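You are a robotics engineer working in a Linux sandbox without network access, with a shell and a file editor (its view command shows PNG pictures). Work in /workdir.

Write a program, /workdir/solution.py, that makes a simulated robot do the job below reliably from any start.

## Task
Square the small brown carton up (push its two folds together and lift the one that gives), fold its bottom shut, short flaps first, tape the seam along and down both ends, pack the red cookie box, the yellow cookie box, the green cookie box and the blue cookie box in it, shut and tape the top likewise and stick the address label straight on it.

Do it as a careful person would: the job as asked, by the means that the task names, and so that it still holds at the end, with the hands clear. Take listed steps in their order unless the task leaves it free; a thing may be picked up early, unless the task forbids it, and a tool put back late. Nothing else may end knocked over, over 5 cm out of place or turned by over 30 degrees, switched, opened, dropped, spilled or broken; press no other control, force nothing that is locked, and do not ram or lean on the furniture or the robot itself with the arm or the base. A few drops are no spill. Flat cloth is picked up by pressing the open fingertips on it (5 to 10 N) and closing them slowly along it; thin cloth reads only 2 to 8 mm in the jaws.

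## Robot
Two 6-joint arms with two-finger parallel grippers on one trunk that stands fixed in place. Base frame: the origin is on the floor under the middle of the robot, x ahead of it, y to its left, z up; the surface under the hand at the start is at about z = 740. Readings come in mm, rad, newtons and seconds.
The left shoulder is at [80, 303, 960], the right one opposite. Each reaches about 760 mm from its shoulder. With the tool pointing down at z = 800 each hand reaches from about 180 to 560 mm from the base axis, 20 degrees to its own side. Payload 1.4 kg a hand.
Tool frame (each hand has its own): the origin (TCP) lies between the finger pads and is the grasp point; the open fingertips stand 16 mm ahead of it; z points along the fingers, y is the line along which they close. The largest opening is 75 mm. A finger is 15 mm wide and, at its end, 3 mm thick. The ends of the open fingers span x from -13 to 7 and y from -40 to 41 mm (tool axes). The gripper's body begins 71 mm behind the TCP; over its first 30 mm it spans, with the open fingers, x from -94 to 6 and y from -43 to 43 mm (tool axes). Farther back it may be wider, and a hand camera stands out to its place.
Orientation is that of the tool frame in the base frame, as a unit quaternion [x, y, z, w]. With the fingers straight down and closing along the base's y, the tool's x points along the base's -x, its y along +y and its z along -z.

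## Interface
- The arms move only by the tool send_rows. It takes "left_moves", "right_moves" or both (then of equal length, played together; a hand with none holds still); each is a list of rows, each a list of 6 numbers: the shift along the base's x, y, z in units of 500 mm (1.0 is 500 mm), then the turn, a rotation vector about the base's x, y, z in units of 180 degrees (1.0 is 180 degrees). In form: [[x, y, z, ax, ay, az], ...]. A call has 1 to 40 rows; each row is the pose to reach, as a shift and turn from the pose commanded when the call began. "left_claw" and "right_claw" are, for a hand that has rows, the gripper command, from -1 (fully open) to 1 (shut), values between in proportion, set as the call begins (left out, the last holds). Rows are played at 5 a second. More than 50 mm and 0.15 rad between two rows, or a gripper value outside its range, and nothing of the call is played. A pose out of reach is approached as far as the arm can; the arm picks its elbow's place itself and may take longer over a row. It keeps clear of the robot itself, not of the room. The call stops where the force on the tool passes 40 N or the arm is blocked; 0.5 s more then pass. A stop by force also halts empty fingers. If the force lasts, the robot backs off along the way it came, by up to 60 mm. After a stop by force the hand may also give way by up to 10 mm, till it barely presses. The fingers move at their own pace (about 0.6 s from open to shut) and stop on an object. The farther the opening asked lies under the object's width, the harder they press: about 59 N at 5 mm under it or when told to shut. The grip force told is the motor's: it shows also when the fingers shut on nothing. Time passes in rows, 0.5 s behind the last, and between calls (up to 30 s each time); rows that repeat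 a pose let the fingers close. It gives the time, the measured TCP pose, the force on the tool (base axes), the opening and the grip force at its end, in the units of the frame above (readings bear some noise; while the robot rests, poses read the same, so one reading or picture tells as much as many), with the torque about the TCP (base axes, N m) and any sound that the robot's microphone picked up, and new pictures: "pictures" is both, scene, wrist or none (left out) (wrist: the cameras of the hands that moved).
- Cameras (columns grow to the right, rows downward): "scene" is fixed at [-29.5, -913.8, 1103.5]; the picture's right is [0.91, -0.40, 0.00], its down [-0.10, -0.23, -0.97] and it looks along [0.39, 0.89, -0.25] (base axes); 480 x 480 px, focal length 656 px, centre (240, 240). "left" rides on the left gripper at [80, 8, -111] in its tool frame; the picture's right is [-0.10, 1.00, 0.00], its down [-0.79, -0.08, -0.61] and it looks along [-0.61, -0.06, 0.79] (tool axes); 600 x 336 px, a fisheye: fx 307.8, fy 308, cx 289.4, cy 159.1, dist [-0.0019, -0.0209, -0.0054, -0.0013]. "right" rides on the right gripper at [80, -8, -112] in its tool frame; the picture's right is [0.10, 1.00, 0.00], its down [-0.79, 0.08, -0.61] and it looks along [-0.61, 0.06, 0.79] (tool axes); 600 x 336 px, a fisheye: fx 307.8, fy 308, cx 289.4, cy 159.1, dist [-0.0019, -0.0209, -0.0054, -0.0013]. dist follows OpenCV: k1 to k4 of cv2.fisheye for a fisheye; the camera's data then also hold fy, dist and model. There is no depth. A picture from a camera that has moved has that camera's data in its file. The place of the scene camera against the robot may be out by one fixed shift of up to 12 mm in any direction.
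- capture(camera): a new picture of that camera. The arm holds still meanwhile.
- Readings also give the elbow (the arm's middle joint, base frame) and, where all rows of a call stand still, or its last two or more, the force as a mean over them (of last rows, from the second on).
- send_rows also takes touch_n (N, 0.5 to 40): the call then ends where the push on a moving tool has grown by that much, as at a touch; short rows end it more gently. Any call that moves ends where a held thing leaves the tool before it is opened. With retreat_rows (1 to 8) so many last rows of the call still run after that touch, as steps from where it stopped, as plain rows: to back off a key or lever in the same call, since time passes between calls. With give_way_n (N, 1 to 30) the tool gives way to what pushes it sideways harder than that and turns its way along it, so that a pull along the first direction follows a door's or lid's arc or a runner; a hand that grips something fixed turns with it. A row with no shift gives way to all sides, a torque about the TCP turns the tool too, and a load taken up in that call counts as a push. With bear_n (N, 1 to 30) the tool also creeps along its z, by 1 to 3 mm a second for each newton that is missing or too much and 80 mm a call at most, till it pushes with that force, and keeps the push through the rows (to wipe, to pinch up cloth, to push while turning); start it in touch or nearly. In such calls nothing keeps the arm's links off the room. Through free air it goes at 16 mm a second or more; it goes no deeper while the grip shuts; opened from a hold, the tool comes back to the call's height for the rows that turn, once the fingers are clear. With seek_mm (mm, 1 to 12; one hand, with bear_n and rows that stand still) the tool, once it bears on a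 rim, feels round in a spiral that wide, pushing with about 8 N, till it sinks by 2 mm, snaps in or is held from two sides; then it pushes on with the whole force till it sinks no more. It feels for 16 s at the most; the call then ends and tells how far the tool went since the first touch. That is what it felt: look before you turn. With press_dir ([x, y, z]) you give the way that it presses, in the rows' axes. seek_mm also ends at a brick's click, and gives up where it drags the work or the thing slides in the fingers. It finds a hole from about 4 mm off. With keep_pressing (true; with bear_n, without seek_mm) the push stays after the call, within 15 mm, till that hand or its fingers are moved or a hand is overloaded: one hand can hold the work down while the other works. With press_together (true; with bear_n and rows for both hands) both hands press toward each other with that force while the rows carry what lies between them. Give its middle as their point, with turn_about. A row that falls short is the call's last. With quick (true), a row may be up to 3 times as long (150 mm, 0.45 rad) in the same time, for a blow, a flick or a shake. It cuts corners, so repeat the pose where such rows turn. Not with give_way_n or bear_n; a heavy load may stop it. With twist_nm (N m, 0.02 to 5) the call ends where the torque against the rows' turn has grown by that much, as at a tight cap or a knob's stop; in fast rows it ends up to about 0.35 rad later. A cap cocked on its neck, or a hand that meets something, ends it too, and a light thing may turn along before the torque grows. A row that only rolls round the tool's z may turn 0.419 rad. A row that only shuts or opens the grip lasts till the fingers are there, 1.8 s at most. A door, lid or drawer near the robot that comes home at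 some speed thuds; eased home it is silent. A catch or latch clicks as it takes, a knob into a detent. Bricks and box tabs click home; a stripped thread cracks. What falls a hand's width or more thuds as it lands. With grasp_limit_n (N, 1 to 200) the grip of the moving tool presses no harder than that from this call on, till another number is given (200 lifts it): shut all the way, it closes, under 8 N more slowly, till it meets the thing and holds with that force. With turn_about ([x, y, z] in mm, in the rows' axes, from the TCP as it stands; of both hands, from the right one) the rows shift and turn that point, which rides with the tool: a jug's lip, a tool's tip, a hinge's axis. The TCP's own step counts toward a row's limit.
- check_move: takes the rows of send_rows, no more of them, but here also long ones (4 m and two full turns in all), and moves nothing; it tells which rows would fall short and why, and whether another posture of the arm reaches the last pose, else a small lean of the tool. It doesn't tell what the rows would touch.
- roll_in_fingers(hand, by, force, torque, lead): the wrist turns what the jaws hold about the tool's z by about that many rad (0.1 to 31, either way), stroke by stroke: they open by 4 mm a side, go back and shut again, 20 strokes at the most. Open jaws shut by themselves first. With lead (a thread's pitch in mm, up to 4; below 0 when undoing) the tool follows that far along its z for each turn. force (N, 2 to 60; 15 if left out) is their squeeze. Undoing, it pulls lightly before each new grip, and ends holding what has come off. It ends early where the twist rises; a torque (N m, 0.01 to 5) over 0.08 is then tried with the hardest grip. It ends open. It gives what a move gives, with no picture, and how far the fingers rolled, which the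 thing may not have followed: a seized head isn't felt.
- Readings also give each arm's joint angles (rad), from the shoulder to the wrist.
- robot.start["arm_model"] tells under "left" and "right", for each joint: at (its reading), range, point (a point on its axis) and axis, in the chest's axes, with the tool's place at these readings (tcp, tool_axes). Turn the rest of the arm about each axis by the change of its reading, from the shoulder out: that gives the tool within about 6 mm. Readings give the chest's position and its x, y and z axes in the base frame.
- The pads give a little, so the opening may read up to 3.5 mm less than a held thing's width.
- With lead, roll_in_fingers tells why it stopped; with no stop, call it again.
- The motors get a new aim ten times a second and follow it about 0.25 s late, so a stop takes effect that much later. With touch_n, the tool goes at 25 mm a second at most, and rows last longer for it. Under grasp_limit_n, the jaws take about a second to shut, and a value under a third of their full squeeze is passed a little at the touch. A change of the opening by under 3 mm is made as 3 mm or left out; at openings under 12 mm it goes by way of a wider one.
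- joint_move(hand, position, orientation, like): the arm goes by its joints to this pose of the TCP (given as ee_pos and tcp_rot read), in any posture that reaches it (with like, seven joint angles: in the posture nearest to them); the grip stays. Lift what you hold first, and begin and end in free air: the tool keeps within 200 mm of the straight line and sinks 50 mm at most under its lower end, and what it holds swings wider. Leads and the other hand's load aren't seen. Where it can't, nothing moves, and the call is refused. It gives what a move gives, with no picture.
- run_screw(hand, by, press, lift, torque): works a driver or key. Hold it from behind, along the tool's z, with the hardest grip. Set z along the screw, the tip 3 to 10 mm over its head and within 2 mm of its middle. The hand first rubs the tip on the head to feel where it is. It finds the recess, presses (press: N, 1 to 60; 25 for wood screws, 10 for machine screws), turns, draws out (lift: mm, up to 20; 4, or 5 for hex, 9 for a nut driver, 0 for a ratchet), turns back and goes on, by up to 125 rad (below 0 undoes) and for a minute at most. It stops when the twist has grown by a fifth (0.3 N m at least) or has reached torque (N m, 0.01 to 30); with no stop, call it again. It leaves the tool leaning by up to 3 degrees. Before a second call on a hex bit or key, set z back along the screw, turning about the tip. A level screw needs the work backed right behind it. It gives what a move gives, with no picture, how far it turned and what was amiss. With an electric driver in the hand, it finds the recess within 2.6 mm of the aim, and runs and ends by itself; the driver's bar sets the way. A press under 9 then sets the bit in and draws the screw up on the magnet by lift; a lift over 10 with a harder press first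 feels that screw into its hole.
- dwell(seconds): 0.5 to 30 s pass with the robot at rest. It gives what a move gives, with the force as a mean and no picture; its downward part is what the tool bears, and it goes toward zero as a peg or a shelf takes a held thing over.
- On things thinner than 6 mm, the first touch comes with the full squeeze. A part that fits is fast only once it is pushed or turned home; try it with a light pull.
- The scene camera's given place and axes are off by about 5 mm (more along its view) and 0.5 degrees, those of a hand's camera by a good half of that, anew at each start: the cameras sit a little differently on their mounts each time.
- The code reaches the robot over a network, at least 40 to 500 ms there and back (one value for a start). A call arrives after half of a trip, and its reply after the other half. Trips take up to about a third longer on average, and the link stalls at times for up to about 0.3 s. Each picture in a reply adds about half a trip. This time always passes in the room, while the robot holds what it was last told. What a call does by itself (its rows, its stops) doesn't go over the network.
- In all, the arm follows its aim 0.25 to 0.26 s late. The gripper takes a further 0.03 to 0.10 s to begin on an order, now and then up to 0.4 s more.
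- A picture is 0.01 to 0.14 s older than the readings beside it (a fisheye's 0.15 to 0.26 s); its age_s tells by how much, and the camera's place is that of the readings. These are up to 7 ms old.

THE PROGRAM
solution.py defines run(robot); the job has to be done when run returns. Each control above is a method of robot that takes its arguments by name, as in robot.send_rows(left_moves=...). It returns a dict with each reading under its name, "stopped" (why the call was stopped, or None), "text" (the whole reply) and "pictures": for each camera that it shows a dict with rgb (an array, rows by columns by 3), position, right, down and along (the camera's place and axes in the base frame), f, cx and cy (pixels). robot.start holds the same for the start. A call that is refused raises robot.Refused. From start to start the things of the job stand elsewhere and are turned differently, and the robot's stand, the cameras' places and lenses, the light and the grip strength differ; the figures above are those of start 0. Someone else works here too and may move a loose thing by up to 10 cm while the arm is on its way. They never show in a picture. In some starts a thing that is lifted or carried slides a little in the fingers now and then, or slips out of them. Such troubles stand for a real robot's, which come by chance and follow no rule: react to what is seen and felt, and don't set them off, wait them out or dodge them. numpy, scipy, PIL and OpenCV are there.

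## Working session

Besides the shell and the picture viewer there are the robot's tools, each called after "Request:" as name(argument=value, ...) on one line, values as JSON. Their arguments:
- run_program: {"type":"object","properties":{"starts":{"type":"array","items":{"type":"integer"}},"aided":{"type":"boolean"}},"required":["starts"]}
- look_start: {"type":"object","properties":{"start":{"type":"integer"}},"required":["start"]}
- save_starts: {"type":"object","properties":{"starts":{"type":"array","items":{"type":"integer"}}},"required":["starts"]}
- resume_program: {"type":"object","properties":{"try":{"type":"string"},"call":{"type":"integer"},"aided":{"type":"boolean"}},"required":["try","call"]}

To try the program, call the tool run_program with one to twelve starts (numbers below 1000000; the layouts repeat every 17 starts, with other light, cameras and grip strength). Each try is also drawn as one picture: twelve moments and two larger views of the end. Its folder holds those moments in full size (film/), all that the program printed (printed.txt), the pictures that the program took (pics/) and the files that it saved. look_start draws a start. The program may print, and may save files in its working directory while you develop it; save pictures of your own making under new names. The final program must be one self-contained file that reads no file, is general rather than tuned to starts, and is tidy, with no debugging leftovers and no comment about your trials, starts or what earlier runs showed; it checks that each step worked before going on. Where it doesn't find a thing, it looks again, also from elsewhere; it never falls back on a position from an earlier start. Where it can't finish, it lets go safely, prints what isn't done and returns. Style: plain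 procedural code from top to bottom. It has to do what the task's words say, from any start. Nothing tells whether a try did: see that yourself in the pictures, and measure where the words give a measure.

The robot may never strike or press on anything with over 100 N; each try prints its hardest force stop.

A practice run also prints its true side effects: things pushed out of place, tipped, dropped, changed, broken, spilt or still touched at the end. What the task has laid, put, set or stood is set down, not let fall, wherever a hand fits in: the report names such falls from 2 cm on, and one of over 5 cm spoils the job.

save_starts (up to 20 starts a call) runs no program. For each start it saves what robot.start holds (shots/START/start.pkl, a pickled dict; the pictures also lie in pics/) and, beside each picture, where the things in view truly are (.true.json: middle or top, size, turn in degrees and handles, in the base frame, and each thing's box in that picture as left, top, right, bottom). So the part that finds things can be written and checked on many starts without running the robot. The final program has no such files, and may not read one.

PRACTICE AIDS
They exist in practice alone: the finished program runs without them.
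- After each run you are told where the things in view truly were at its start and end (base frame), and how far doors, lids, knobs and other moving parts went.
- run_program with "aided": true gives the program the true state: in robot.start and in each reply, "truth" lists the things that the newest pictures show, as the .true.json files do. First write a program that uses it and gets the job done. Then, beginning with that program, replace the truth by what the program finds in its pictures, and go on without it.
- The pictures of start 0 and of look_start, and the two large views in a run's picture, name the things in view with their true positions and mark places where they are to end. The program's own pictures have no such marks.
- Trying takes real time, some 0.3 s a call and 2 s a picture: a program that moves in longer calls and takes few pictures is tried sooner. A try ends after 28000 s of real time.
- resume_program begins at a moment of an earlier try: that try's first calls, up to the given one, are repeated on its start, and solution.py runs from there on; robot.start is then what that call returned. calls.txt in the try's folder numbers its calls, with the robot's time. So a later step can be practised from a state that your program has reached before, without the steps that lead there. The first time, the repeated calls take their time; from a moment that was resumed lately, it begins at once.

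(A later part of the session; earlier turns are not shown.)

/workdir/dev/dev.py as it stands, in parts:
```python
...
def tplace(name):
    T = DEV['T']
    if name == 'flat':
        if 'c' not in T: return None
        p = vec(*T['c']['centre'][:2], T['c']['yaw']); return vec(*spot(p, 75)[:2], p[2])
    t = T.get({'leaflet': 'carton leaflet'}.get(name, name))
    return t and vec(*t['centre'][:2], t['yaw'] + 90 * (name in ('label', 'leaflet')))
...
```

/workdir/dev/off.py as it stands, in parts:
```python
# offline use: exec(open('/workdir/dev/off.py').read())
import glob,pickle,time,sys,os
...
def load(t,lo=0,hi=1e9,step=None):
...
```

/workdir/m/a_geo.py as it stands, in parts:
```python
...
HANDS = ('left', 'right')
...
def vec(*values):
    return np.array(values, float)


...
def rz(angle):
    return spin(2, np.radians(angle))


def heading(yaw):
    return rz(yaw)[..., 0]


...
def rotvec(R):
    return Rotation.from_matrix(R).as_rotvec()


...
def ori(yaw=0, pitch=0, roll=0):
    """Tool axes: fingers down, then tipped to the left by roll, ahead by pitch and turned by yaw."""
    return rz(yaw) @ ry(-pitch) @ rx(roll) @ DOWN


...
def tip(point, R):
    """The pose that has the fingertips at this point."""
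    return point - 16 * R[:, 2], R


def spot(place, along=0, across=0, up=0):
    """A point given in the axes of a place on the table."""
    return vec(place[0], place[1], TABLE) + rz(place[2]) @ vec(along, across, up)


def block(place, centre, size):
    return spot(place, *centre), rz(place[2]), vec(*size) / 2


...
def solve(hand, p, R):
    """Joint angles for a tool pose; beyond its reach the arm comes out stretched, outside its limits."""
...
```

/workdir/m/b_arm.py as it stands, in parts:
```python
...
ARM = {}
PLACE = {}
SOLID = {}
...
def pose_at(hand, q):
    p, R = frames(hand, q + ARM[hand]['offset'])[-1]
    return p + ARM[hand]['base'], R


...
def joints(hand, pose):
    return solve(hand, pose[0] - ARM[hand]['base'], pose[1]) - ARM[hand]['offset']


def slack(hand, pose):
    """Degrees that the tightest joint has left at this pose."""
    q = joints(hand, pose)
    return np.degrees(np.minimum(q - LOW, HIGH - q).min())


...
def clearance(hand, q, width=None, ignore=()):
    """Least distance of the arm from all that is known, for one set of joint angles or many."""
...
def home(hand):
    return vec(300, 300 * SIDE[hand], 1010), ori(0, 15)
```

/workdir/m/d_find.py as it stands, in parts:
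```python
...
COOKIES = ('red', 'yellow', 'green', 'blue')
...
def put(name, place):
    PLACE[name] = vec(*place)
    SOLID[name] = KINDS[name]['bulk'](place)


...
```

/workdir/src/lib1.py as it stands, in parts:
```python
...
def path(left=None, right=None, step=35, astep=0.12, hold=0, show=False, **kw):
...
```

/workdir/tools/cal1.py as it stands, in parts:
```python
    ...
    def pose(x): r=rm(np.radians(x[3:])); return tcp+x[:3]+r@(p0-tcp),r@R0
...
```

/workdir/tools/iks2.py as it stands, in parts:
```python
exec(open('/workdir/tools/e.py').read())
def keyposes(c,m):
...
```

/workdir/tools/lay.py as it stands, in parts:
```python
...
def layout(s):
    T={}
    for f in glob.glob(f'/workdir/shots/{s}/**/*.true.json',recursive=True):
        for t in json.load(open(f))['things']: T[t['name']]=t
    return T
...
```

```bash
cd /workdir && cat src/lib1.py
```

```text
import pickle, copy, base64
Z = V(0, 0, 1)
HANDS = ('left', 'right')
LOG = {}; S = {}; BOT = []
PLAY = np.radians([.25, .6, .55, .4, .45, .35])
CAL0 = {'right': (np.radians([.15, -.5, .8, -5.55, .65, -.3]), V(-20, .5, 3.3)), 'left': (np.radians([-.38, .2, 0, -2.03, -.2, 1.34]), V(-8.6, -.5, .5))}
def rad(d): return np.radians(d)
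def az(a): return rz(a) @ V(1, 0, 0)
def run(robot):
    BOT.append(robot)
    if RESUME: S.update(pickle.loads(base64.b64decode(RESUME)))
    else: S.update(T={}, n=0)
    note(robot.start)
    if 'cal' not in S: S['cal'] = CAL0
    if 'cmd' not in S: S['cmd'] = {h: raw(h) for h in HANDS}
    if 'aim' not in S:
        S['aim'] = {h: true(h, *S['cmd'][h]) + (np.zeros(6),) for h in HANDS}; S['play'] = {h: np.zeros(6) for h in HANDS}
    try: main()
    finally:
        keep(); pickle.dump(LOG, open('state.pkl', 'wb')); print('calls', S['n'])
def keep(): LOG[S['n']] = pickle.dumps({k: v for k, v in S.items() if k != 'pics'})
def call(name, **kw):
    if S['n'] not in LOG: keep()
    r = getattr(BOT[0], name)(**kw); S['n'] += 1; note(r); return r
def note(r):
    if 'left_ee_pos' in r: S['last'] = {k: v for k, v in r.items() if k != 'pictures'}
    S.setdefault('pics', {}).update(r.get('pictures') or {})
    if r.get('truth') is not None: S['now'] = {t['name'].replace('small brown carton', 'c').strip(): t for t in r['truth']}; S['T'].update(S['now'])
def raw(h):
    r = S['last']; return np.array(r[h + '_ee_pos'], float), Rot.from_quat(r[h + '_tcp_rot']).as_matrix()
def true(h, p, R):
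    off, base = S['cal'][h]; p, R = chain(h, ik(h, p, R) + off)[:2]; return p + base, R
def meas(h): return true(h, *raw(h))
def force(h): return np.array(S['last'][h + '_ft_force'])
def joints(h, p, R):
    off, base = S['cal'][h]; q = ik(h, np.asarray(p, float) - base, R)
    return None if q is None else q - off
def marg(h, p, R, *_):
    q = joints(h, p, R)
    if q is None: return -99.
    m = np.minimum(q - QLO, QHI - q); m[2] = min(m[2], q[2] - 0.5)
    return float(np.degrees(m.min()))
def bearing(h, p, R, loads):
    q = ik(h, p, R)
    if q is None: return p, R
    _, _, P, A = chain(h, q)
    return p, R, sum(jac(at, P, A)[:3].T @ np.asarray(F, float) for at, F in loads) / 1000 / KP
def full(x): return (np.asarray(x[0], float), x[1], x[2] if len(x) > 2 else np.zeros(6))
def path(left=None, right=None, step=35, astep=0.12, hold=0, show=False, **kw):
    T = {h: [full(x) for x in t] for h, t in (('left', left), ('right', right)) if t is not None}
    rows = {h: [] for h in T}; cur = {h: S['aim'][h] for h in T}
    for k in range(len(next(iter(T.values())))):
        n = max(max(1, int(np.ceil(np.linalg.norm(T[h][k][0] - cur[h][0]) / step)), int(np.ceil(np.linalg.norm(rv(T[h][k][1] @ cur[h][1].T)) / astep))) for h in T)
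        for h in T:
            (p0, R0, t0), (p, R, t) = cur[h], T[h][k]; w = rv(R @ R0.T)
            rows[h] += [(p0 + (p - p0) * s, rm(w * s) @ R0, t0 + (t - t0) * s) for s in np.arange(1, n + 1) / n]
            cur[h] = T[h][k]
    out = {}
    for h in T:
        rows[h] += [rows[h][-1]] * hold
        m = [marg(h, *x) for x in rows[h]]
        if min(m) < 1:
            q = joints(h, *rows[h][int(np.argmin(m))][:2]); print('!! margin', h, round(min(m)), None if q is None else np.degrees(q).round(), 'row', int(np.argmin(m)), 'of', len(m))
            if min(m) < -6: raise RuntimeError('reach')
        q0 = joints(h, *S['aim'][h][:2]) + S['aim'][h][2]; s = S['play'][h]; out[h] = []
        for p, R, t in rows[h]:
            q = joints(h, p, R) + t; s = np.clip(s + (q - q0) / rad(.2), -1, 1); q0 = q
            out[h].append((chain(h, np.clip(q + PLAY * s, QLO + .01, QHI - .01))[:2], s))
        w = [shelf(*x[0], S['last'][h + '_opening']) for x in out[h]]
        if min(w) < 15: print('!! shelf', h, round(min(w)), 'row', int(np.argmin(w)), 'of', len(w))
    o2 = {h: [] for h in T}; r2 = {h: [] for h in T}; prev = {h: S['cmd'][h] for h in T}
    for i in range(len(next(iter(rows.values())))):
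        n = int(np.ceil(max(max(np.linalg.norm(out[h][i][0][0] - prev[h][0]) / 48, np.linalg.norm(rv(out[h][i][0][1] @ prev[h][1].T)) / .145, 1e-6) for h in T)))
        for h in T:
            (p0, R0), (p, R) = prev[h], out[h][i][0]; w = rv(R @ R0.T)
            o2[h] += [((p0 + (p - p0) * s, rm(w * s) @ R0), out[h][i][1]) for s in np.arange(1, n + 1) / n]; r2[h] += [rows[h][i]] * n; prev[h] = (p, R)
    out, rows = o2, r2
    N = len(next(iter(rows.values())))
    for i0 in range(0, N, 40):
        a = {}; i1 = min(N, i0 + 40)
        for h in T:
            p0, R0 = S['cmd'][h]
            a[h + '_moves'] = [list(map(float, np.r_[(p - p0) / 500, rv(R @ R0.T) / np.pi])) for (p, R), _ in out[h][i0:i1]]
        k2 = dict(kw)
        if i1 < N: k2.pop('pictures', None)
        r = call('send_rows', **a, **k2)
        for h in T: S['cmd'][h], S['play'][h] = out[h][i1 - 1]; S['aim'][h] = rows[h][i1 - 1]
        odd = [k + ': ' + str(r[k]) for k in r if not k.startswith(('left_', 'right_', 'chest', 'left joints', 'right joints', 'stop')) and k not in ('t', 'text', 'pictures', 'truth')]
        bad = r['stopped'] or any('out of reach' in o for o in odd)
        if odd and not bad and all(o.startswith('heard') for o in odd): print('  ',*odd,end=' ')
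        elif show or bad or odd:
            for h in T:
                p, R = meas(h)
                print('#%d' % S['n'], h[0], 'at', p, 'err', p - S['aim'][h][0], np.degrees(rv(R @ S['aim'][h][1].T)), 'F', force(h), 'op', r[h + '_opening'])
            if bad or odd: print('   ', r['stopped'] or '', *odd)
        if bad:
            for h in T: S['cmd'][h] = raw(h); S['aim'][h] = full(meas(h)); S['play'][h] = np.zeros(6)
        keep()
        if bad: break
    return r
def go(left=None, right=None, **kw): return path(left and [left], right and [right], **kw)
def seq(L, **k): return path([x['left'] for x in L], [x['right'] for x in L], **k)
def jway(h, p, R, n=8, start=None):
    q0 = ik(h, *(start or S['aim'][h])[:2]); q1 = ik(h, p, R)
    return [chain(h, q0 + (q1 - q0) * t)[:2] for t in np.linspace(0, 1, n + 1)[1:]]
def jgo(left=None, right=None, n=6, **kw):
    kw.setdefault('step', 38); kw.setdefault('astep', 0.115)
    return path(left and jway('left', *left[:2], n), right and jway('right', *right[:2], n), **kw)
def claw(h, v, n=1, **kw):
    r = call('send_rows', **{h + '_moves': [[0.] * 6] * n, h + '_claw': v}, **kw)
    print('#%d' % S['n'], h, 'claw', r[h + '_opening'], r[h + '_grasp_force']); return r
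def jaw(mm): return 1 - mm / 37.5
def snap(*cams):
    for c in cams: call('capture', camera=c)
def cs(tag='', extra=()):
    T = S['now']; o = '#%d %s ' % (S['n'], tag)
    if 'c left wall' in T and 'c right wall' in T: o += 'mid %s ' % ((V(*T['c left wall']['centre']) + V(*T['c right wall']['centre'])) / 2).round()
    elif 'c inside' in T: o += 'in %s ' % V(*T['c inside']['top'])
    if 'c' in T: o += 'y%s t%s ' % (T['c']['yaw'], T['c']['tilt'])
    w = [T[k]['now'] if k != 'c back wall' else 180 - T[k]['now'] for k in ('c left wall', 'c right wall', 'c back wall') if k in T]
    if w: o += 'th=%.1f ' % w[0]
    for k in sorted(T):
        if 'flap' in k and abs(T[k]['now']) > 2.5 and abs(T[k]['now']-90) > 1.5: o += k.split()[1][0].upper() + k.split()[2][0] + '=%.0f ' % T[k]['now']
    for k in extra:
        if k in T: o += '| %s %s y%s t%s ' % (k[-5:], T[k]['centre'], T[k].get('yaw'), T[k].get('tilt'))
    print(o.replace('.0', ''))
def tip(p, R): return (np.asarray(p, float) - 16 * R[:, 2], R)
def rep(*hs):
    o = ''
    for h in hs or HANDS:
        p, R = meas(h); o += ' %s %s F%s' % (h[0], p + 16 * R[:, 2], force(h))
    cs(o)
def ms(h, L): print(h, [round(marg(h, *x)) for x in L])
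def cframe():
    T = S['T']; a = V(*T['c left wall']['centre']); b = V(*T['c right wall']['centre'])
    return (a + b) / 2, np.degrees(np.arctan2(*(b - a)[1::-1]))
def flapR(h, a, lean, ob=0):
    g = 1 if h == 'right' else -1
    f = V(np.sin(rad(lean)), 0, -np.cos(rad(lean))); nrm = np.cross(f, V(0, 1, 0))
    z = rm(nrm * rad(ob * g)) @ f
    return rz(a) @ axes(z, -g * np.cross(nrm, z))
def flapP(h, hinge, a, lean, ob=0, d=42):
    f = rz(a) @ V(np.sin(rad(lean)), 0, -np.cos(rad(lean)))
    return np.asarray(hinge, float) - d * f, flapR(h, a, lean, ob)
def foldtip(hinge, out, ang, r, off):
    a = rad(ang); along = Z * np.cos(a) - out * np.sin(a); nrm = out * np.cos(a) + Z * np.sin(a)
    return hinge + r * along + off * nrm, nrm
ROL = V(142, -52, 0)
def gunR(m, e):
    e = rad(e); gx = -(m * np.cos(e) + Z * np.sin(e)); gy = -m * np.sin(e) + Z * np.cos(e)
    return np.c_[gx, gy, np.cross(gx, gy)]
def guntool(pr, G, gx, p): return pr + G @ (V(gx, -18, 0) - ROL), G @ ori(0, p)
def gs(tag=''):
    t = S['now'].get('red tape gun'); print('#%d' % S['n'], tag, t and {k: v for k, v in t.items() if k not in ('name', 'box')})
cloud = handpts
def apart(l, r, wl=0, wr=0):
    from scipy.spatial import cKDTree
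    return float(cKDTree(l[0] + cloud(wl) @ l[1].T).query(r[0] + cloud(wr) @ r[1].T)[0].min())
def shortP(h,ang,d,r=55,off=5,F=0,b=50,up=0,roll=0):
    T=S['T']; c,a=cframe(); u=az(a); e=az(a+T['c left wall']['now']); g=1 if h=='left' else -1; out=g*np.cross(Z,e)
    hinge=V(*T['c %s wall'%h]['centre'])+e*(75-d); hinge[2]=912
    t,nn=foldtip(hinge,out,ang,r,off); t=t+Z*up
    return bearing(h,*tip(t,ori(a if g>0 else a+180,b,g*roll)),[(t,-F*nn)])
def up(h,d): p,R=S['aim'][h][:2]; return p+Z*d,R
def back(h,d): p,R=S['aim'][h][:2]; return p-R[:,2]*d,R
def short(h,c,a,d0,d1,hold,top=150,wait=0):
    g=1 if h=='left' else -1; u=az(a); n=az(a+90); o='right' if g>0 else 'left'
    def P(x,r,off=0,M=0,up=0,w=75):
        t,nn=foldtip(c-g*100*u+n*(75-np.interp(x,(45,110),(d0,d1)))-2*Z,-g*u,x,r,off+3); t=t+Z*up
        R=ori(a+90,np.interp(x,(90,150),(15,8)),-g*np.interp(x,(90,150),(25,14))); F=-M/r*nn
        return {h:bearing(h,*tip(t-g*w/2*R[:,1],R),[(t,F)]),o:bearing(o,*hold,[(hold[0],-F*V(1,1,0)-3*Z)])}
    jgo(**{h:P(0,45,off=20,up=60)[h],h+'_claw':-1})
    go(**P(0,45,off=8),hold=1); rep(h)
    for x,r in ((5,47),(20,50),(35,54),(50,56),(70,54),(88,48)):
        go(**P(x,r,M=190),hold=1,step=6); rep(h)
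    for w in (45,15):
        go(**P(92,48,M=190,w=w),**{h+'_claw':jaw(w)},hold=1,step=8); rep(h)
    for x,r in ((110,48),(130,46),(top,45)):
        go(**P(x,r,M=190,w=15),hold=1,step=8); rep(h)
    if wait: call('dwell',seconds=wait)
    seq([P(x,48,w=15) for x in (135,110,85)]+[P(70,45,up=75,w=15)],step=15); rep(h)
def panels(c,a,A=0,B=0,L=0,R=0,walls=True):
    u=az(a); n=az(a+90); c=np.asarray(c,float); P={}
    for k,out,half,dist,ang,dz in (('A',-n,100,75,A,0),('B',n,100,75,B,0),('L',-u,72,100,L,-3),('R',u,72,100,R,-3)):
        t,nn=foldtip(c+out*dist+Z*dz,out,ang,37.5,1.5); al=unit(t-(c+out*dist+Z*dz)-1.5*nn)
        P[k]=(t,np.c_[np.cross(al,nn),al,nn],V(half,37.5,1.5))
        if walls: P['w'+k]=(c+out*(dist+1.5)+Z*(dz-50),np.c_[np.cross(Z,out),Z,out],V(half,50,1.5))
    return P
def dense(w=0):
    P=[]
    pr=np.array(((16,2.5,-7),(4,3.5,-15),(-8,5,-25),(-18,9,-35),(-36,17,-55),(-46,22,-75),(-52,25,-97),(-65,25,-97)))[::-1]
    for z in np.arange(16,-66,-4.):
        t,xb=np.interp(z,pr[:,0],pr[:,1]),np.interp(z,pr[:,0],pr[:,2])
        P+=[(x,s*y,z) for s in (1,-1) for y in (w/2,w/2+t) for x in np.linspace(xb,7,2+int(-xb/6))]
    return np.r_[np.array(P),[p for p in handpts(w) if p[2]<-66]]
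def gaps(pose,P,w=0,skip=0):
    H=dense(w); H=H[H[:,2]<=16-skip]; X=pose[0]+H@pose[1].T
    return {k:round(float(boxdist(X,*b).min())) for k,b in P.items()}
def tracker(h,c,a):
    p0,R0=meas(h); ut=R0.T@az(a); c=np.array(c,float)
    def now():
        p,R=meas(h); v=R@ut; d=(np.degrees(np.arctan2(v[1],v[0]))-a+180)%360-180
        x=p+rz(d)@(c-p0); x[2]=c[2]
        return x,a+d
    return now
def fold(h,o,where,side,dist,along,top,M,Rf,down=2):
    hold=S['aim'][o][:2]
    def P(x,r,off=0,M=0,up=0,w=75):
        c,a=where(); out=az(a+side); H=c+dist*out+az(a+side+90)*along
        t,nn=foldtip(H,out,x,r,off+3); t=t+Z*up; R=Rf(a+side,x); F=-M/r*nn; s=np.sign(R[:,1]@out)
        return {h:bearing(h,*tip(t-s*w/2*R[:,1],R),[(t,F)]),o:bearing(o,*hold,[(t,-F*V(1,1,0)),(hold[0],-down*Z)])}
    def angle(w=75):
        c,a=where(); out=az(a+side); p,R=meas(h); d=p+16*R[:,2]+np.sign(R[:,1]@out)*w/2*R[:,1]-c-dist*out
        r=np.hypot(d@out,d[2]); return np.degrees(np.arctan2(-d@out,d[2])+3/r),r
    jgo(**{h:P(0,45,off=22,up=60)[h],h+'_claw':-1}); go(**P(0,45,off=12),hold=1); rep(h)
    x=0
    for k in range(16):
        go(**P(x,np.interp(x,(0,50,90),(47,56,48)),M=M),hold=1,step=6)
        got,r=angle(); print('   aim %d got %.0f r %.0f M %.0f'%(x,got,r,M),where()[0],round(where()[1],1)); rep(h)
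        if got>top-4: break
        M=np.clip(M+4*(x-got),100,500); x=min(top,max(got,0)+18)
    return P,M
def G(c,a,b,F=0,ob=75,e=94,d=58):
    H=c+az(a+90)*76.5+az(a)*e
    p,R=flapP('right',H,a+90,b,ob,d); return bearing('right',p,R,[(H,-F*Z)])
def bar(c,a,along,beyond,h,F=0,pitch=80):
    R=ori(a+90,pitch); t=c+az(a)*along+az(a+90)*beyond+Z*(3+h)
    return bearing('left',t-R@V(7,0,16),R,[(t,-F*Z)])
def gpose(pr,Gm,F=0*Z):
    dp,dR=S['ingun']; o=pr-Gm@ROL
    return bearing('right',o+Gm@dp,Gm@dR,[(o+Gm@V(14,-3,0),5*Z),(pr,F)])
def gmeas():
    dp,dR=S['ingun']; p,R=meas('right'); Gm=R@dR.T; o=p-Gm@dp
    return o+Gm@ROL,Gm,o
def takegun(gx=-48,pitch=25):
    t=S['T']['red tape gun']; Gm=rz(t['yaw']); c=V(*t['centre'])
    p=c+Gm@V(gx,-18,0); p[2]=769; R=Gm@ori(0,pitch)
    jgo(right=(p-80*R[:,2]+20*Z,R),right_claw=-0.4)
    path(right=[(p-50*R[:,2],R),(p,R)],step=15,hold=2); claw('right',1,3)
    t=S['T']['red tape gun']; Gm=rz(t['yaw']); c=V(*t['centre']); p,R=meas('right')
    S['ingun']=(Gm.T@(p-c),Gm.T@R); S['gun0']=(c,Gm); print(S['ingun'][0])
    go(right=gpose(c+Gm@ROL+Z*130,Gm),step=20)
def gr(c,a,tag=''):
    pr,Gm,o=gmeas(); m=az(a); d=pr-c; t=S['now'].get('red tape gun')
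    e=np.degrees(np.arctan2(-Gm[2,0],-Gm[:,0]@m)); f=force('right')
    cs('%s rol %s e%.0f ln%.0f F%s d%s'%(tag,V(d@m,d@az(a+90),d[2]).round(),e,np.degrees(np.arcsin(Gm[2,2])),V(f@m,f@az(a+90),f[2]+5).round(),t and (V(*t['centre'])-o).round()))
def pads(c,a,s,h,F=0,Fm=0,yaw=-5,pitch=40):
    t=c+az(a)*s+Z*(h+4); return bearing('left',*tip(t,ori(yaw,pitch)),[(t,-F*Z+Fm*az(a))])
def inside():
    t=S['T']['c inside']; return V(*t['top']),t['yaw']
def sq(h,c,b,half,phi,F=0,tau=40):
    g=1 if h=='left' else -1; inn=az(b-90*g); d=az(b)*np.cos(rad(phi))-Z*np.sin(rad(phi))
    R=axes(inn*np.cos(rad(tau))+d*np.sin(rad(tau)),inn); t=c-inn*(half+4)
    return bearing(h,*tip(t,R),[(t,F*inn)])
def lp(e,a,beta,ob,s=1,d=14):
    F=rz(a)@ry(beta); z=F@az(ob); R=axes(z,s*np.cross(F[:,2],z))
    return tip(e+F[:,0]*d,R)
def ls(tag=''):
    t=S['now'].get('address label'); print('#%d'%S['n'],tag,t and {k:v for k,v in t.items() if k not in ('name','box')},force('right'))
def lookat(h,c,eye,yaw):
    d=unit(c-eye); R=axes(d,-az(yaw)) if abs(d[2])>.95 else axes(d,-Z); R=R@ry(37.6); return eye-R@V(80,0,-112),R
def sq(h,c,b,half,phi,F=0,tau=18):
    g=1 if h=='left' else -1; inn=az(b-90*g); d=az(b)*np.cos(rad(phi))-Z*np.sin(rad(phi))
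    R=axes(inn*np.cos(rad(tau))+d*np.sin(rad(tau)),d); t=c-inn*(half+2)
    return bearing(h,*tip(t,R),[(t,F*inn)])
def sq(h,c,b,half,phi,F=0,fw=.18,dn=.19):
    g=1 if h=='left' else -1; inn=az(b-90*g); z=unit(inn+fw*az(b)-dn*Z)
    R=rm(-g*z*rad(phi))@axes(z,-Z); t=c-inn*(half+2)
    return bearing(h,*tip(t,R),[(t,F*inn)])
def wrap(a,m=360): return (a+m/2)%m-m/2
def home(h): g=1 if h=='left' else -1; return V(300,280*g,1000),ori(-20*g,30)
def ck(name):
    t=S['T'][name+' cookie box']; print('#%d'%S['n'],name,t['centre'],t['yaw'],t['tilt'],name+' cookie box' in S['now']); return V(*t['centre']),t['yaw']
def pack(name,c,a,s,pitch=-10,roll=17):
    p,y=ck(name); y=max((y,y+180),key=lambda y:marg('left',*tip(p,ori(y,pitch)))); P=tip(p+2*Z,ori(y,pitch)); print('m',marg('left',*P))
    jgo(left=(P[0]+70*Z,P[1]),left_claw=-1); go(left=P,step=15,hold=1); claw('left',1,1,grasp_limit_n=15)
    go(left=up('left',80)); R=ori(a,pitch,s*roll)
    def T(u,n,z): return tip(V(c[0],c[1],z)+rz(a)@V(u,s*n,0),ori(a,np.interp(z,(800,880,960),(pitch,0,15)),s*np.interp(z,(830,960),(roll,0))))
    jgo(left=(P[0]*V(1,1,0)+960*Z-unit((P[0]-V(60,300,0))*V(1,1,0))*30,P[1])); jgo(left=T(-25,10,960),hold=1)
    path(left=[T(-32,20,880),T(-40,27,830),T(-45,32,800),T(-45,32,775)],step=14,hold=1,pictures='wrist'); rep('left'); ck(name)
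    claw('left',jaw(63),2); path(left=[T(-42,28,810),T(-30,10,880),T(-25,0,950)],step=20,pictures='wrist'); rep('left'); ck(name)
```

View /workdir/start0/pics/000_scene.png

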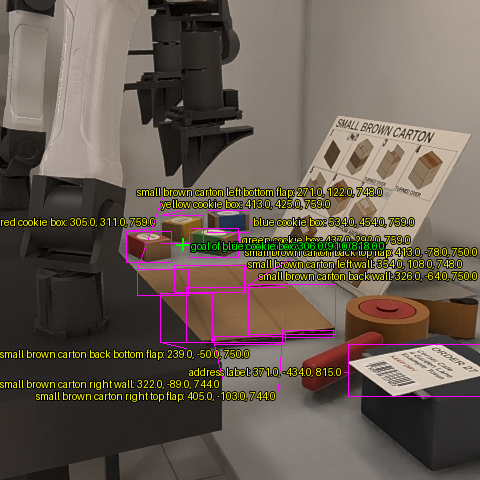

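```bash
cd /workdir && cat tools/lay.py; python3 tools/lay.py 2>&1 | head -60; ls runs | tail -20; ls shots; nproc; free -g | head -2
```

```text
import glob,json,pickle
def layout(s):
    T={}
    for f in glob.glob(f'/workdir/shots/{s}/**/*.true.json',recursive=True):
        for t in json.load(open(f))['things']: T[t['name']]=t
    return T
if __name__=='__main__':
  for s in range(17):
    T=layout(s); o='%2d '%s
    for k,n in (('small brown carton','C'),('red tape gun','gun'),('address label','lab'),('red cookie box','r'),('yellow cookie box','y'),('green cookie box','g'),('blue cookie box','b')):
        t=T.get(k); o+=' %s %s'%(n,'(%d,%d,%d)'%(*t['centre'][:2],t['yaw']) if t else '-')
    print(o)
 0  C (350,84,-99) gun - lab (371,-434,-90) r (305,311,-77) y (413,425,-144) g (437,292,-54) b (534,454,179)
 1  C (412,87,-90) gun (418,-269,10) lab (493,-393,-90) r (355,397,170) y (361,302,106) g (568,343,70) b (588,241,-162)
 2  C - gun (501,62,53) lab (701,141,-42) r (-13,564,147) y (354,467,-42) g (190,652,44) b (161,486,8)
 3  C (326,75,-86) gun - lab (442,-398,-86) r (322,368,-81) y (338,258,-169) g (434,375,-44) b (499,221,-153)
 4  C (456,30,-101) gun (425,-311,6) lab (447,-472,-91) r (437,376,-102) y (543,223,1) g (688,219,95) b (632,-95,-161)
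 5  C (377,119,-64) gun (371,-275,11) lab (606,-375,-100) r (331,358,132) y (512,396,-14) g (354,485,62) b (575,224,159)
 6  C (434,146,-87) gun (401,-223,18) lab (523,-371,-87) r (251,297,-131) y (368,337,-101) g (305,485,66) b (510,350,-75)
 7  C (285,96,-95) gun (357,-254,12) lab (501,-419,-78) r (230,405,-48) y (247,292,-172) g (467,402,163) b (483,228,123)
 8  C - gun (464,-268,-1) lab (549,-397,-99) r (408,445,2) y (539,376,101) g (653,314,-131) b (600,201,-85)
 9  C (252,149,-69) gun (422,-230,8) lab (517,-407,-87) r (446,135,-79) y (372,458,85) g (231,376,103) b (443,349,-116)
10  C (260,84,-86) gun (339,-252,4) lab (465,-407,-97) r (291,331,-126) y (413,270,12) g (478,423,8) b (320,503,-155)
11  C (397,79,-77) gun (476,-254,0) lab (426,-418,-104) r (505,313,-27) y (397,313,-122) g (615,229,-90) b (529,465,-179)
12  C - gun (539,-241,15) lab (574,-381,-87) r (352,433,-135) y (339,313,-168) g (564,278,126) b (532,473,-77)
13  C (306,25,-93) gun (298,-331,7) lab (369,-458,-93) r (293,355,-42) y (232,238,28) g (424,297,36) b (438,177,68)
14  C (303,102,-80) gun - lab (485,-397,-76) r (392,401,-68) y (355,281,131) g (587,376,-38) b (521,235,35)
15  C - gun (486,-257,15) lab (573,-374,-85) r (353,408,174) y (440,176,9) g (467,403,161) b (617,220,152)
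16  C - gun - lab (550,-449,-94) r (495,415,-148) y (644,333,-137) g (387,268,102) b (680,-14,97)
082_start0
083_start0
084_start0
085_start0
086_start0
087_start0
088_start0
089_start0
090_start0
091_start10
091_start12
091_start13
091_start15
091_start16
091_start2
091_start4
091_start5
091_start7
091_start8
091_start9
0
1
10
11
12
13
14
15
16
2
3
4
5
6
7
8
9
2
               total        used        free      shared  buff/cache   available
Mem:               3           0           3           0           0           3
```

```bash
cd /workdir
cat > /tmp/a.py <<'E'
exec(open('/workdir/dev/off.py').read())
sys.path.insert(0,'/workdir/tools'); from lay import layout
for h in HANDS: ARM[h]['aim']=home(h)+(0,)
SOLID['wall'] = [block((0, 0, 0), (0, 800 * s, 500), (3000, 400, 1000)) for s in (1, -1)]
for s in range(17):
    if s==2: continue
    T=layout(s); o='%2d'%s
    for c in COOKIES: t=T[c+' cookie box']; put(c,(*t['centre'][:2],t['yaw']))
    for c in COOKIES:
        P=PLACE[c]; best=None
        for h in HANDS:
          for roll in (0,-8,8,-16,16,-24,24):
            for f in (0,180):
                for p in (-8,0,10,20,30,40,50,60,-20):
                    g=tip(spot(P,up=22),ori(P[2]+f,p,roll))
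                    if min(slack(h,g),slack(h,(g[0]+45*Z,g[1])))>4 and clearance(h,joints(h,g),75,(c,'arm'))>5:
                        k=(abs(roll)*10+abs(p+8)+30*(h=='right'),h[0],p,roll)
                        if best is None or k<best: best=k
        o+=' | (%d,%d) %s'%(*P[:2],'%s p%d r%d'%best[1:] if best else 'NONE')
    print(o)
E
python3 /tmp/a.py
```

```text
 0 | (305,311) l p-8 r0 | (413,425) l p-8 r0 | (437,292) l p-8 r0 | (534,454) l p10 r0
 1 | (355,397) l p0 r0 | (361,302) l p-8 r0 | (568,343) l p-8 r0 | (588,241) l p20 r0
 3 | (322,368) l p-8 r0 | (338,258) l p-8 r0 | (434,375) l p-8 r0 | (499,221) l p-8 r0
 4 | (437,376) l p-8 r0 | (543,223) l p10 r0 | (688,219) l p50 r24 | (632,-95) r p30 r0
 5 | (331,358) l p-8 r0 | (512,396) l p0 r0 | (354,485) l p10 r0 | (575,224) l p20 r0
 6 | (251,297) l p-8 r0 | (368,337) l p-8 r0 | (305,485) l p10 r0 | (510,350) l p-8 r0
 7 | (230,405) l p-8 r0 | (247,292) l p-8 r0 | (467,402) l p-8 r0 | (483,228) l p-8 r0
 8 | (408,445) l p-8 r0 | (539,376) l p-8 r0 | (653,314) l p40 r0 | (600,201) l p-8 r-8
 9 | (446,135) l p-8 r0 | (372,458) l p-8 r0 | (231,376) l p-8 r-8 | (443,349) l p-8 r0
10 | (291,331) l p-8 r0 | (413,270) l p-8 r0 | (478,423) l p-8 r0 | (320,503) l p10 r0
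11 | (505,313) l p-8 r0 | (397,313) l p-8 r0 | (615,229) l p-8 r-8 | (529,465) l p10 r0
12 | (352,433) l p-8 r0 | (339,313) l p-8 r0 | (564,278) l p10 r0 | (532,473) l p-8 r0
13 | (293,355) l p-8 r0 | (232,238) l p-8 r0 | (424,297) l p-8 r0 | (438,177) l p-8 r0
14 | (392,401) l p-8 r0 | (355,281) l p-8 r0 | (587,376) l p20 r0 | (521,235) l p0 r0
15 | (353,408) l p-8 r0 | (440,176) l p-8 r0 | (467,403) l p-8 r0 | (617,220) l p30 r0
16 | (495,415) l p0 r0 | (644,333) l p30 r0 | (387,268) l p-8 r0 | (680,-14) l p50 r24
```

```bash
cd /workdir && ls runs/032_start0 runs/043_start0 | head -30; cut -c1-170 runs/032_start0/printed.txt | head -30
cat > /tmp/a.py <<'E'
exec(open('/workdir/dev/off.py').read())
load('090_start0',0,0)
for h in HANDS: print(h,np.degrees(ARM[h]['offset']),ARM[h]['base'])
P=tplace('flat') if tplace('flat') is not None else vec(*spot((350,84,-99),75)[:2],-99); a=P[2]; u=heading(a)
def tr(h,pose):
    p,R=pose_at(h,solve(h,*pose)); d=(p+16*R[:,2])-(pose[0]+16*pose[1][:,2]); print(h,rz(a).T@d,np.degrees(rz(a+90).T@rotvec(R@pose[1].T)))
tr('left',tip(spot(P,-178,0,1),ori(a+90,8,-35)))
for th in (1,22,50,96,135): tr('right',tip(spot(P,25+150*np.cos(np.radians(th))-15,0,150*np.sin(np.radians(th))),ori(a+90,12,30)))
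E
python3 /tmp/a.py
```

```text
runs/032_start0:
calls.txt
film.png
printed.txt
solution.py
state.pkl

runs/043_start0:
calls.txt
film.png
printed.txt
solution.py
state.pkl
#11 cmd 14 c [350, 85, 741] y-100 t0 th=11.3 
#12 cmd 22 c [354, 72, 741] y-100 t0 th=16.9 
#13 cmd 35 c [362, 60, 742] y-97 t0 th=29.1 
#14 cmd 50 c [372, 43, 742] y-94 t0 th=44.5 
#15 cmd 70 c [384, 16, 742] y-90 t0 th=65.4 
#16 cmd 85 c [384, 15, 742] y-90 t1 th=82.6 
#17 cmd 96 c [384, 15, 743] y-90 t1 th=97.8 
#18 left off c [382, 14, 741] y-89 t0 th=97.8 
#19 cmd 108 c [382, 14, 741] y-89 t0 th=109.6 
#20 cmd 120 c [382, 14, 741] y-89 t0 th=120.8 
#21 cmd 135 c [382, 5, 741] y-89 t0 th=135 
#22 cmd 139 c [382, 6, 741] y-89 t0 th=135 
#23  c [382, 4, 741] y-89 t0 th=83.2 
[382.5  -4.5 832. ] -88.58905917961727
#24  c [382, 4, 741] y-89 t0 th=83.2 
 l [380.9 125.4 835.6] F[-0.7  0.6  1.9] r [ 387.2 -135.4  836.4] F[ 0.2 -1.4  0.3]
#25  c [382, 4, 741] y-89 t0 th=83.2 
 l [378.9 101.  835.8] F[0.3 8.7 0.6] r [ 383.2 -109.7  835.6] F[-0.1 -7.8  0. ]
#26  c [395, -4, 746] y-89 t3 th=88.1 
 l [377.8 100.9 847.2] F[ 1.2  9.  -1.8] r [ 383.4 -109.6  846.6] F[ 0.8 -9.2 -0.4]
#27  c [395, -4, 746] y-89 t3 th=88.1 
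 l [378.3 100.6 873.6] F[ 0.7  6.7 -1.7] r [ 380.7 -109.5  869.2] F[ 0.  -6.7 -1.9]
#28  c [395, 0, 742] y-91 t0 th=88.1 
 l [339.4 101.3 908.4] F[-0.2  0.2 -1.1] r [339.  -90.4 909.6] F[ 0.1  0.6 -0.9]
#29  c [361, 8, 741] y-92 t0 th=85 
 l [351.   97.6 915.2] F[-1.1 -1.2  1. ] r [356.7 -84.3 927.8] F[-0.9 -0.7  3.6]
#30  c [361, 8, 741] y-92 t0 th=84.5 
 l [357.3 101.5 874.6] F[1.3 4.8 0.4] r [370.9 -84.4 929.9] F[-4.4 -4.5 18.6]
#31  c [361, 8, 745] y-93 t4 th=85 
#32  c [374, 71, 767] y-97 t15 th=47.1 
left [-0.   0.4 -0.1 -1.4 -0.1  1.6] [-6.   2.9  3. ]
right [-0.1 -0.6 -0.1 -5.5  0.4 -1.2] [-24.8   1.2   0.8]
left [-1.3 -1.6  1.3] [-0.2 -0.2  1.3]
right [-4.7 -0.7  9.4] [ 1.8 -6.5  0.7]
right [-5.3 -1.6 10. ] [ 2.  -6.4  0.7]
right [-7.8 -3.8 11.8] [ 2.8 -6.   0.7]
right [-12.2  -7.9  15.4] [ 4.1 -5.   0.7]
right [-14.5 -10.   17.3] [ 4.7 -4.4  0.6]
```

```bash
cd /workdir && sed -n '/^def main/,$p' runs/032_start0/solution.py | cut -c1-220 | head -32; sed -n '/^def main/,$p' runs/043_start0/solution.py | cut -c1-220| head -24;  sed -n '/^def main/,$p' runs/060_start0/solution.py | cut -c1-220| head -30
```

```text
def main():
    c0=V(350,87,740); a0=-100; c1=V(385,5,740); a1=-90
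    def frame(th):
        s=np.clip((th-7)/63,0,1); a=a0+(a1-a0)*s; return c0+(c1-c0)*s,rz(a)@V(1,0,0),a
    def B(th):
        c,u,a=frame(th)
        t=np.radians(th); du=max(-3,(3-11*np.cos(t))/max(np.sin(t),.3))
        return c+100*u+3*Z+(u*np.cos(t)+Z*np.sin(t))*150+(du-12)*u-4*Z
    def right(th,h,f,dz=0):
        c,u,a=frame(th); b=B(th)
        return bearing('right',*tip(b-dz*Z,ori(a+90,12,30)),[(b,-h*u-f*Z)])
    def left(th,F):
        c,u,a=frame(th); A=c-100*u
        return bearing('left',*tip(A-3*u-2*Z,ori(a+90,8,-35)),[(A,F*u)])
    for th,h,f,F in ((14,12,1,12),(22,9,1.5,10),(35,7,2,8),(50,5,2.5,5),(70,4,3,4),(85,3,5,3),(96,3,10,3)):
        go(left=left(th,F),right=right(th,h,f,5*(th>90)),hold=1,step=8); cs('cmd %d'%th)
    c,u,a=frame(90); A=c-100*u
    path(left=[tip(A-50*u+Z*70,ori(0,8,-35)),tip(A-150*u+Z*170,ori(0,20,-35))],hold=1); cs('left off')
    for th,h,f in ((108,1.5,8),(120,1,6),(135,1,4),(139,1,4)):
        go(right=right(th,h,f,4),hold=1,step=10); cs('cmd %d'%th)
    path(right=[right(th,0,0) for th in (135,120,105,92)]+[tip(B(92)+40*u+25*Z,ori(0,12,30))],step=10); cs()
    mid,a=centre(); mid[2]=832; print(mid,a)
    jgo(**SQ(mid+Z*40,a,45,155),left_claw=-.6,right_claw=-.6); cs()
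    seq([SQ(mid,a,45,125)],hold=1,pictures='scene'); rep()
    F=9
    seq([SQ(mid,a,45,103,f) for f in (0,F)],hold=2,step=8); rep()
    for dz in (15,40):
        seq([SQ(mid+Z*dz,a,45,103,F)],hold=1,step=10); rep()
    m2=V(350,5,905)
    seq([SQ(m2,-90,30,103,F)],hold=1,step=15,pictures='scene'); rep()
    seq([SQ(m2,-90,p,103,F) for p in (15,0,-15,-30,-45)],hold=2,step=15,astep=.08,pictures='scene'); rep()
    m2[2]=860
def main():
    h='right'; H=V(332,-55,894)
    p,R=flapP(h,H,0,78,22,38)
    path(right=[tip(V(360,-190,1000),ori(0,12,30))],right_claw=jaw(45))
    def low(x,z,l):
        R=flapR(h,0,l,22); return V(x,H[1]+6-(305-x)*.3,z)-16*R[:,2]-22*R[:,1],R
    jgo(right=low(240,950,50))
    path(right=[low(240,878,50),low(270,876,62),low(305,876,76)],hold=1,step=15,show=True); cs()
    r=go(right=(p+Z*5,R),hold=3,right_claw=1); cs(); print(r['right_opening']); assert r['right_opening']>.5
    L=[flapP(h,H+V(0,0,50),0,78,22,38)]+[flapP(h,V(335+(78-l)*.8,-50,950+min(78-l,40)*.5),0,l,22,38) for l in (60,45,30,15)]+[flapP(h,V(396,-45,940),0,0,22,38)]; ms(h,L)
    path(right=L,hold=1,step=20,astep=.1,show=True); cs()
    go(right=flapP(h,V(396,-45,914),0,0,22,38),hold=1,step=8,show=True,pictures='scene'); cs()
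    c,a=cframe(); u=az(a); c[2]=912; n=az(a+90)
    def P(ang,r=55,off=8,F=0,b=35,up=0):
        t,nn=foldtip(c-100*u+n*(45-30*np.clip((ang-45)/45,0,1)),-u,ang,r,off); t=t+Z*up
        return bearing('left',*tip(t,ori(a,b)),[(t,-F*nn)])
    jgo(left=P(0,55,45,up=60),left_claw=1); cs()
    go(left=P(0,55,25),hold=1); rep()
    for x in (10,20,30,45,60,90,110,130,145):
        go(left=P(x,F=min(x/15,3)),hold=2,step=8); rep()
    snap('scene')
    for x in (120,100,80,60):
        go(left=P(x),hold=1,step=10); rep()
    go(left=P(60,up=70),pictures='both'); rep()
def main():
    c=V(320,0,914); a=-90
    def G(c,a,b,F=0,ob=75,e=94,d=58):
        H=c+az(a+90)*76.5+az(a)*e
        p,R=flapP('right',H,a+90,b,ob,d); return bearing('right',p,R,[(H,-F*Z)])
    claw('right',jaw(24)); go(right=G(c,a,0),hold=1); claw('right',1,n=3); rep('right')
    for b in (25,55): go(right=G(c,a,b,2),hold=1,step=10); rep('right')
    go(left=up('left',95)); cs()
    jgo(left=tip(V(330,200,1020),ori(0,25)))
    c1=V(385,-50,914); a1=-155
    path(right=[G(c+(c1-c)*s,a+(a1-a)*s,55,0) for s in np.linspace(0,1,8)],hold=1,step=20,astep=.08); cs()
    c,a=cframe(); c[2]=914; n=az(a-90); u=az(a); hold=G(c,a,55)[:2]
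    def P(x,r,off=0,M=0,up=0,w=75,roll=25):
        t,nn=foldtip(c+75*n-u*20+Z,n,x,r,off+3); t=t+Z*up
        R=ori(a+180,10,-roll); F=-M/r*nn
        return dict(left=bearing('left',*tip(t-w/2*R[:,1],R),[(t,F)]),right=bearing('right',*hold,[(hold[0],-F*V(1,1,0)-2*Z)]))
    print([round(apart(P(x,50)['left'],hold,75,3)) for x in (0,30,60,90)],[round(marg('left',*P(x,50)['left'])) for x in (0,30,60,90)])
    jgo(left=P(0,45,off=20,up=60)['left'],left_claw=-1); go(**P(0,45,off=8),hold=1); rep('left')
    for x,r in ((5,47),(20,50),(35,54),(50,56),(70,54),(90,48)):
        go(**P(x,r,M=250),hold=1,step=6); rep('left')
    snap('scene')
    claw('right',jaw(12)); go(right=back('right',50)); rep('left')
    for roll,r in ((15,44),(7,40),(0,38)):
        L=P(90,r,M=250,roll=roll)['left']; t=L[0]+16*L[1][:,2]
        go(left=bearing('left',*L[:2],[(t,-Z*np.interp(roll,(0,25),(13,5)))]),hold=1,step=6); rep('left')
    call('dwell',seconds=20); cs(); snap('scene')
    go(left=up('left',80),step=10,hold=2); rep('left'); snap('scene')
```

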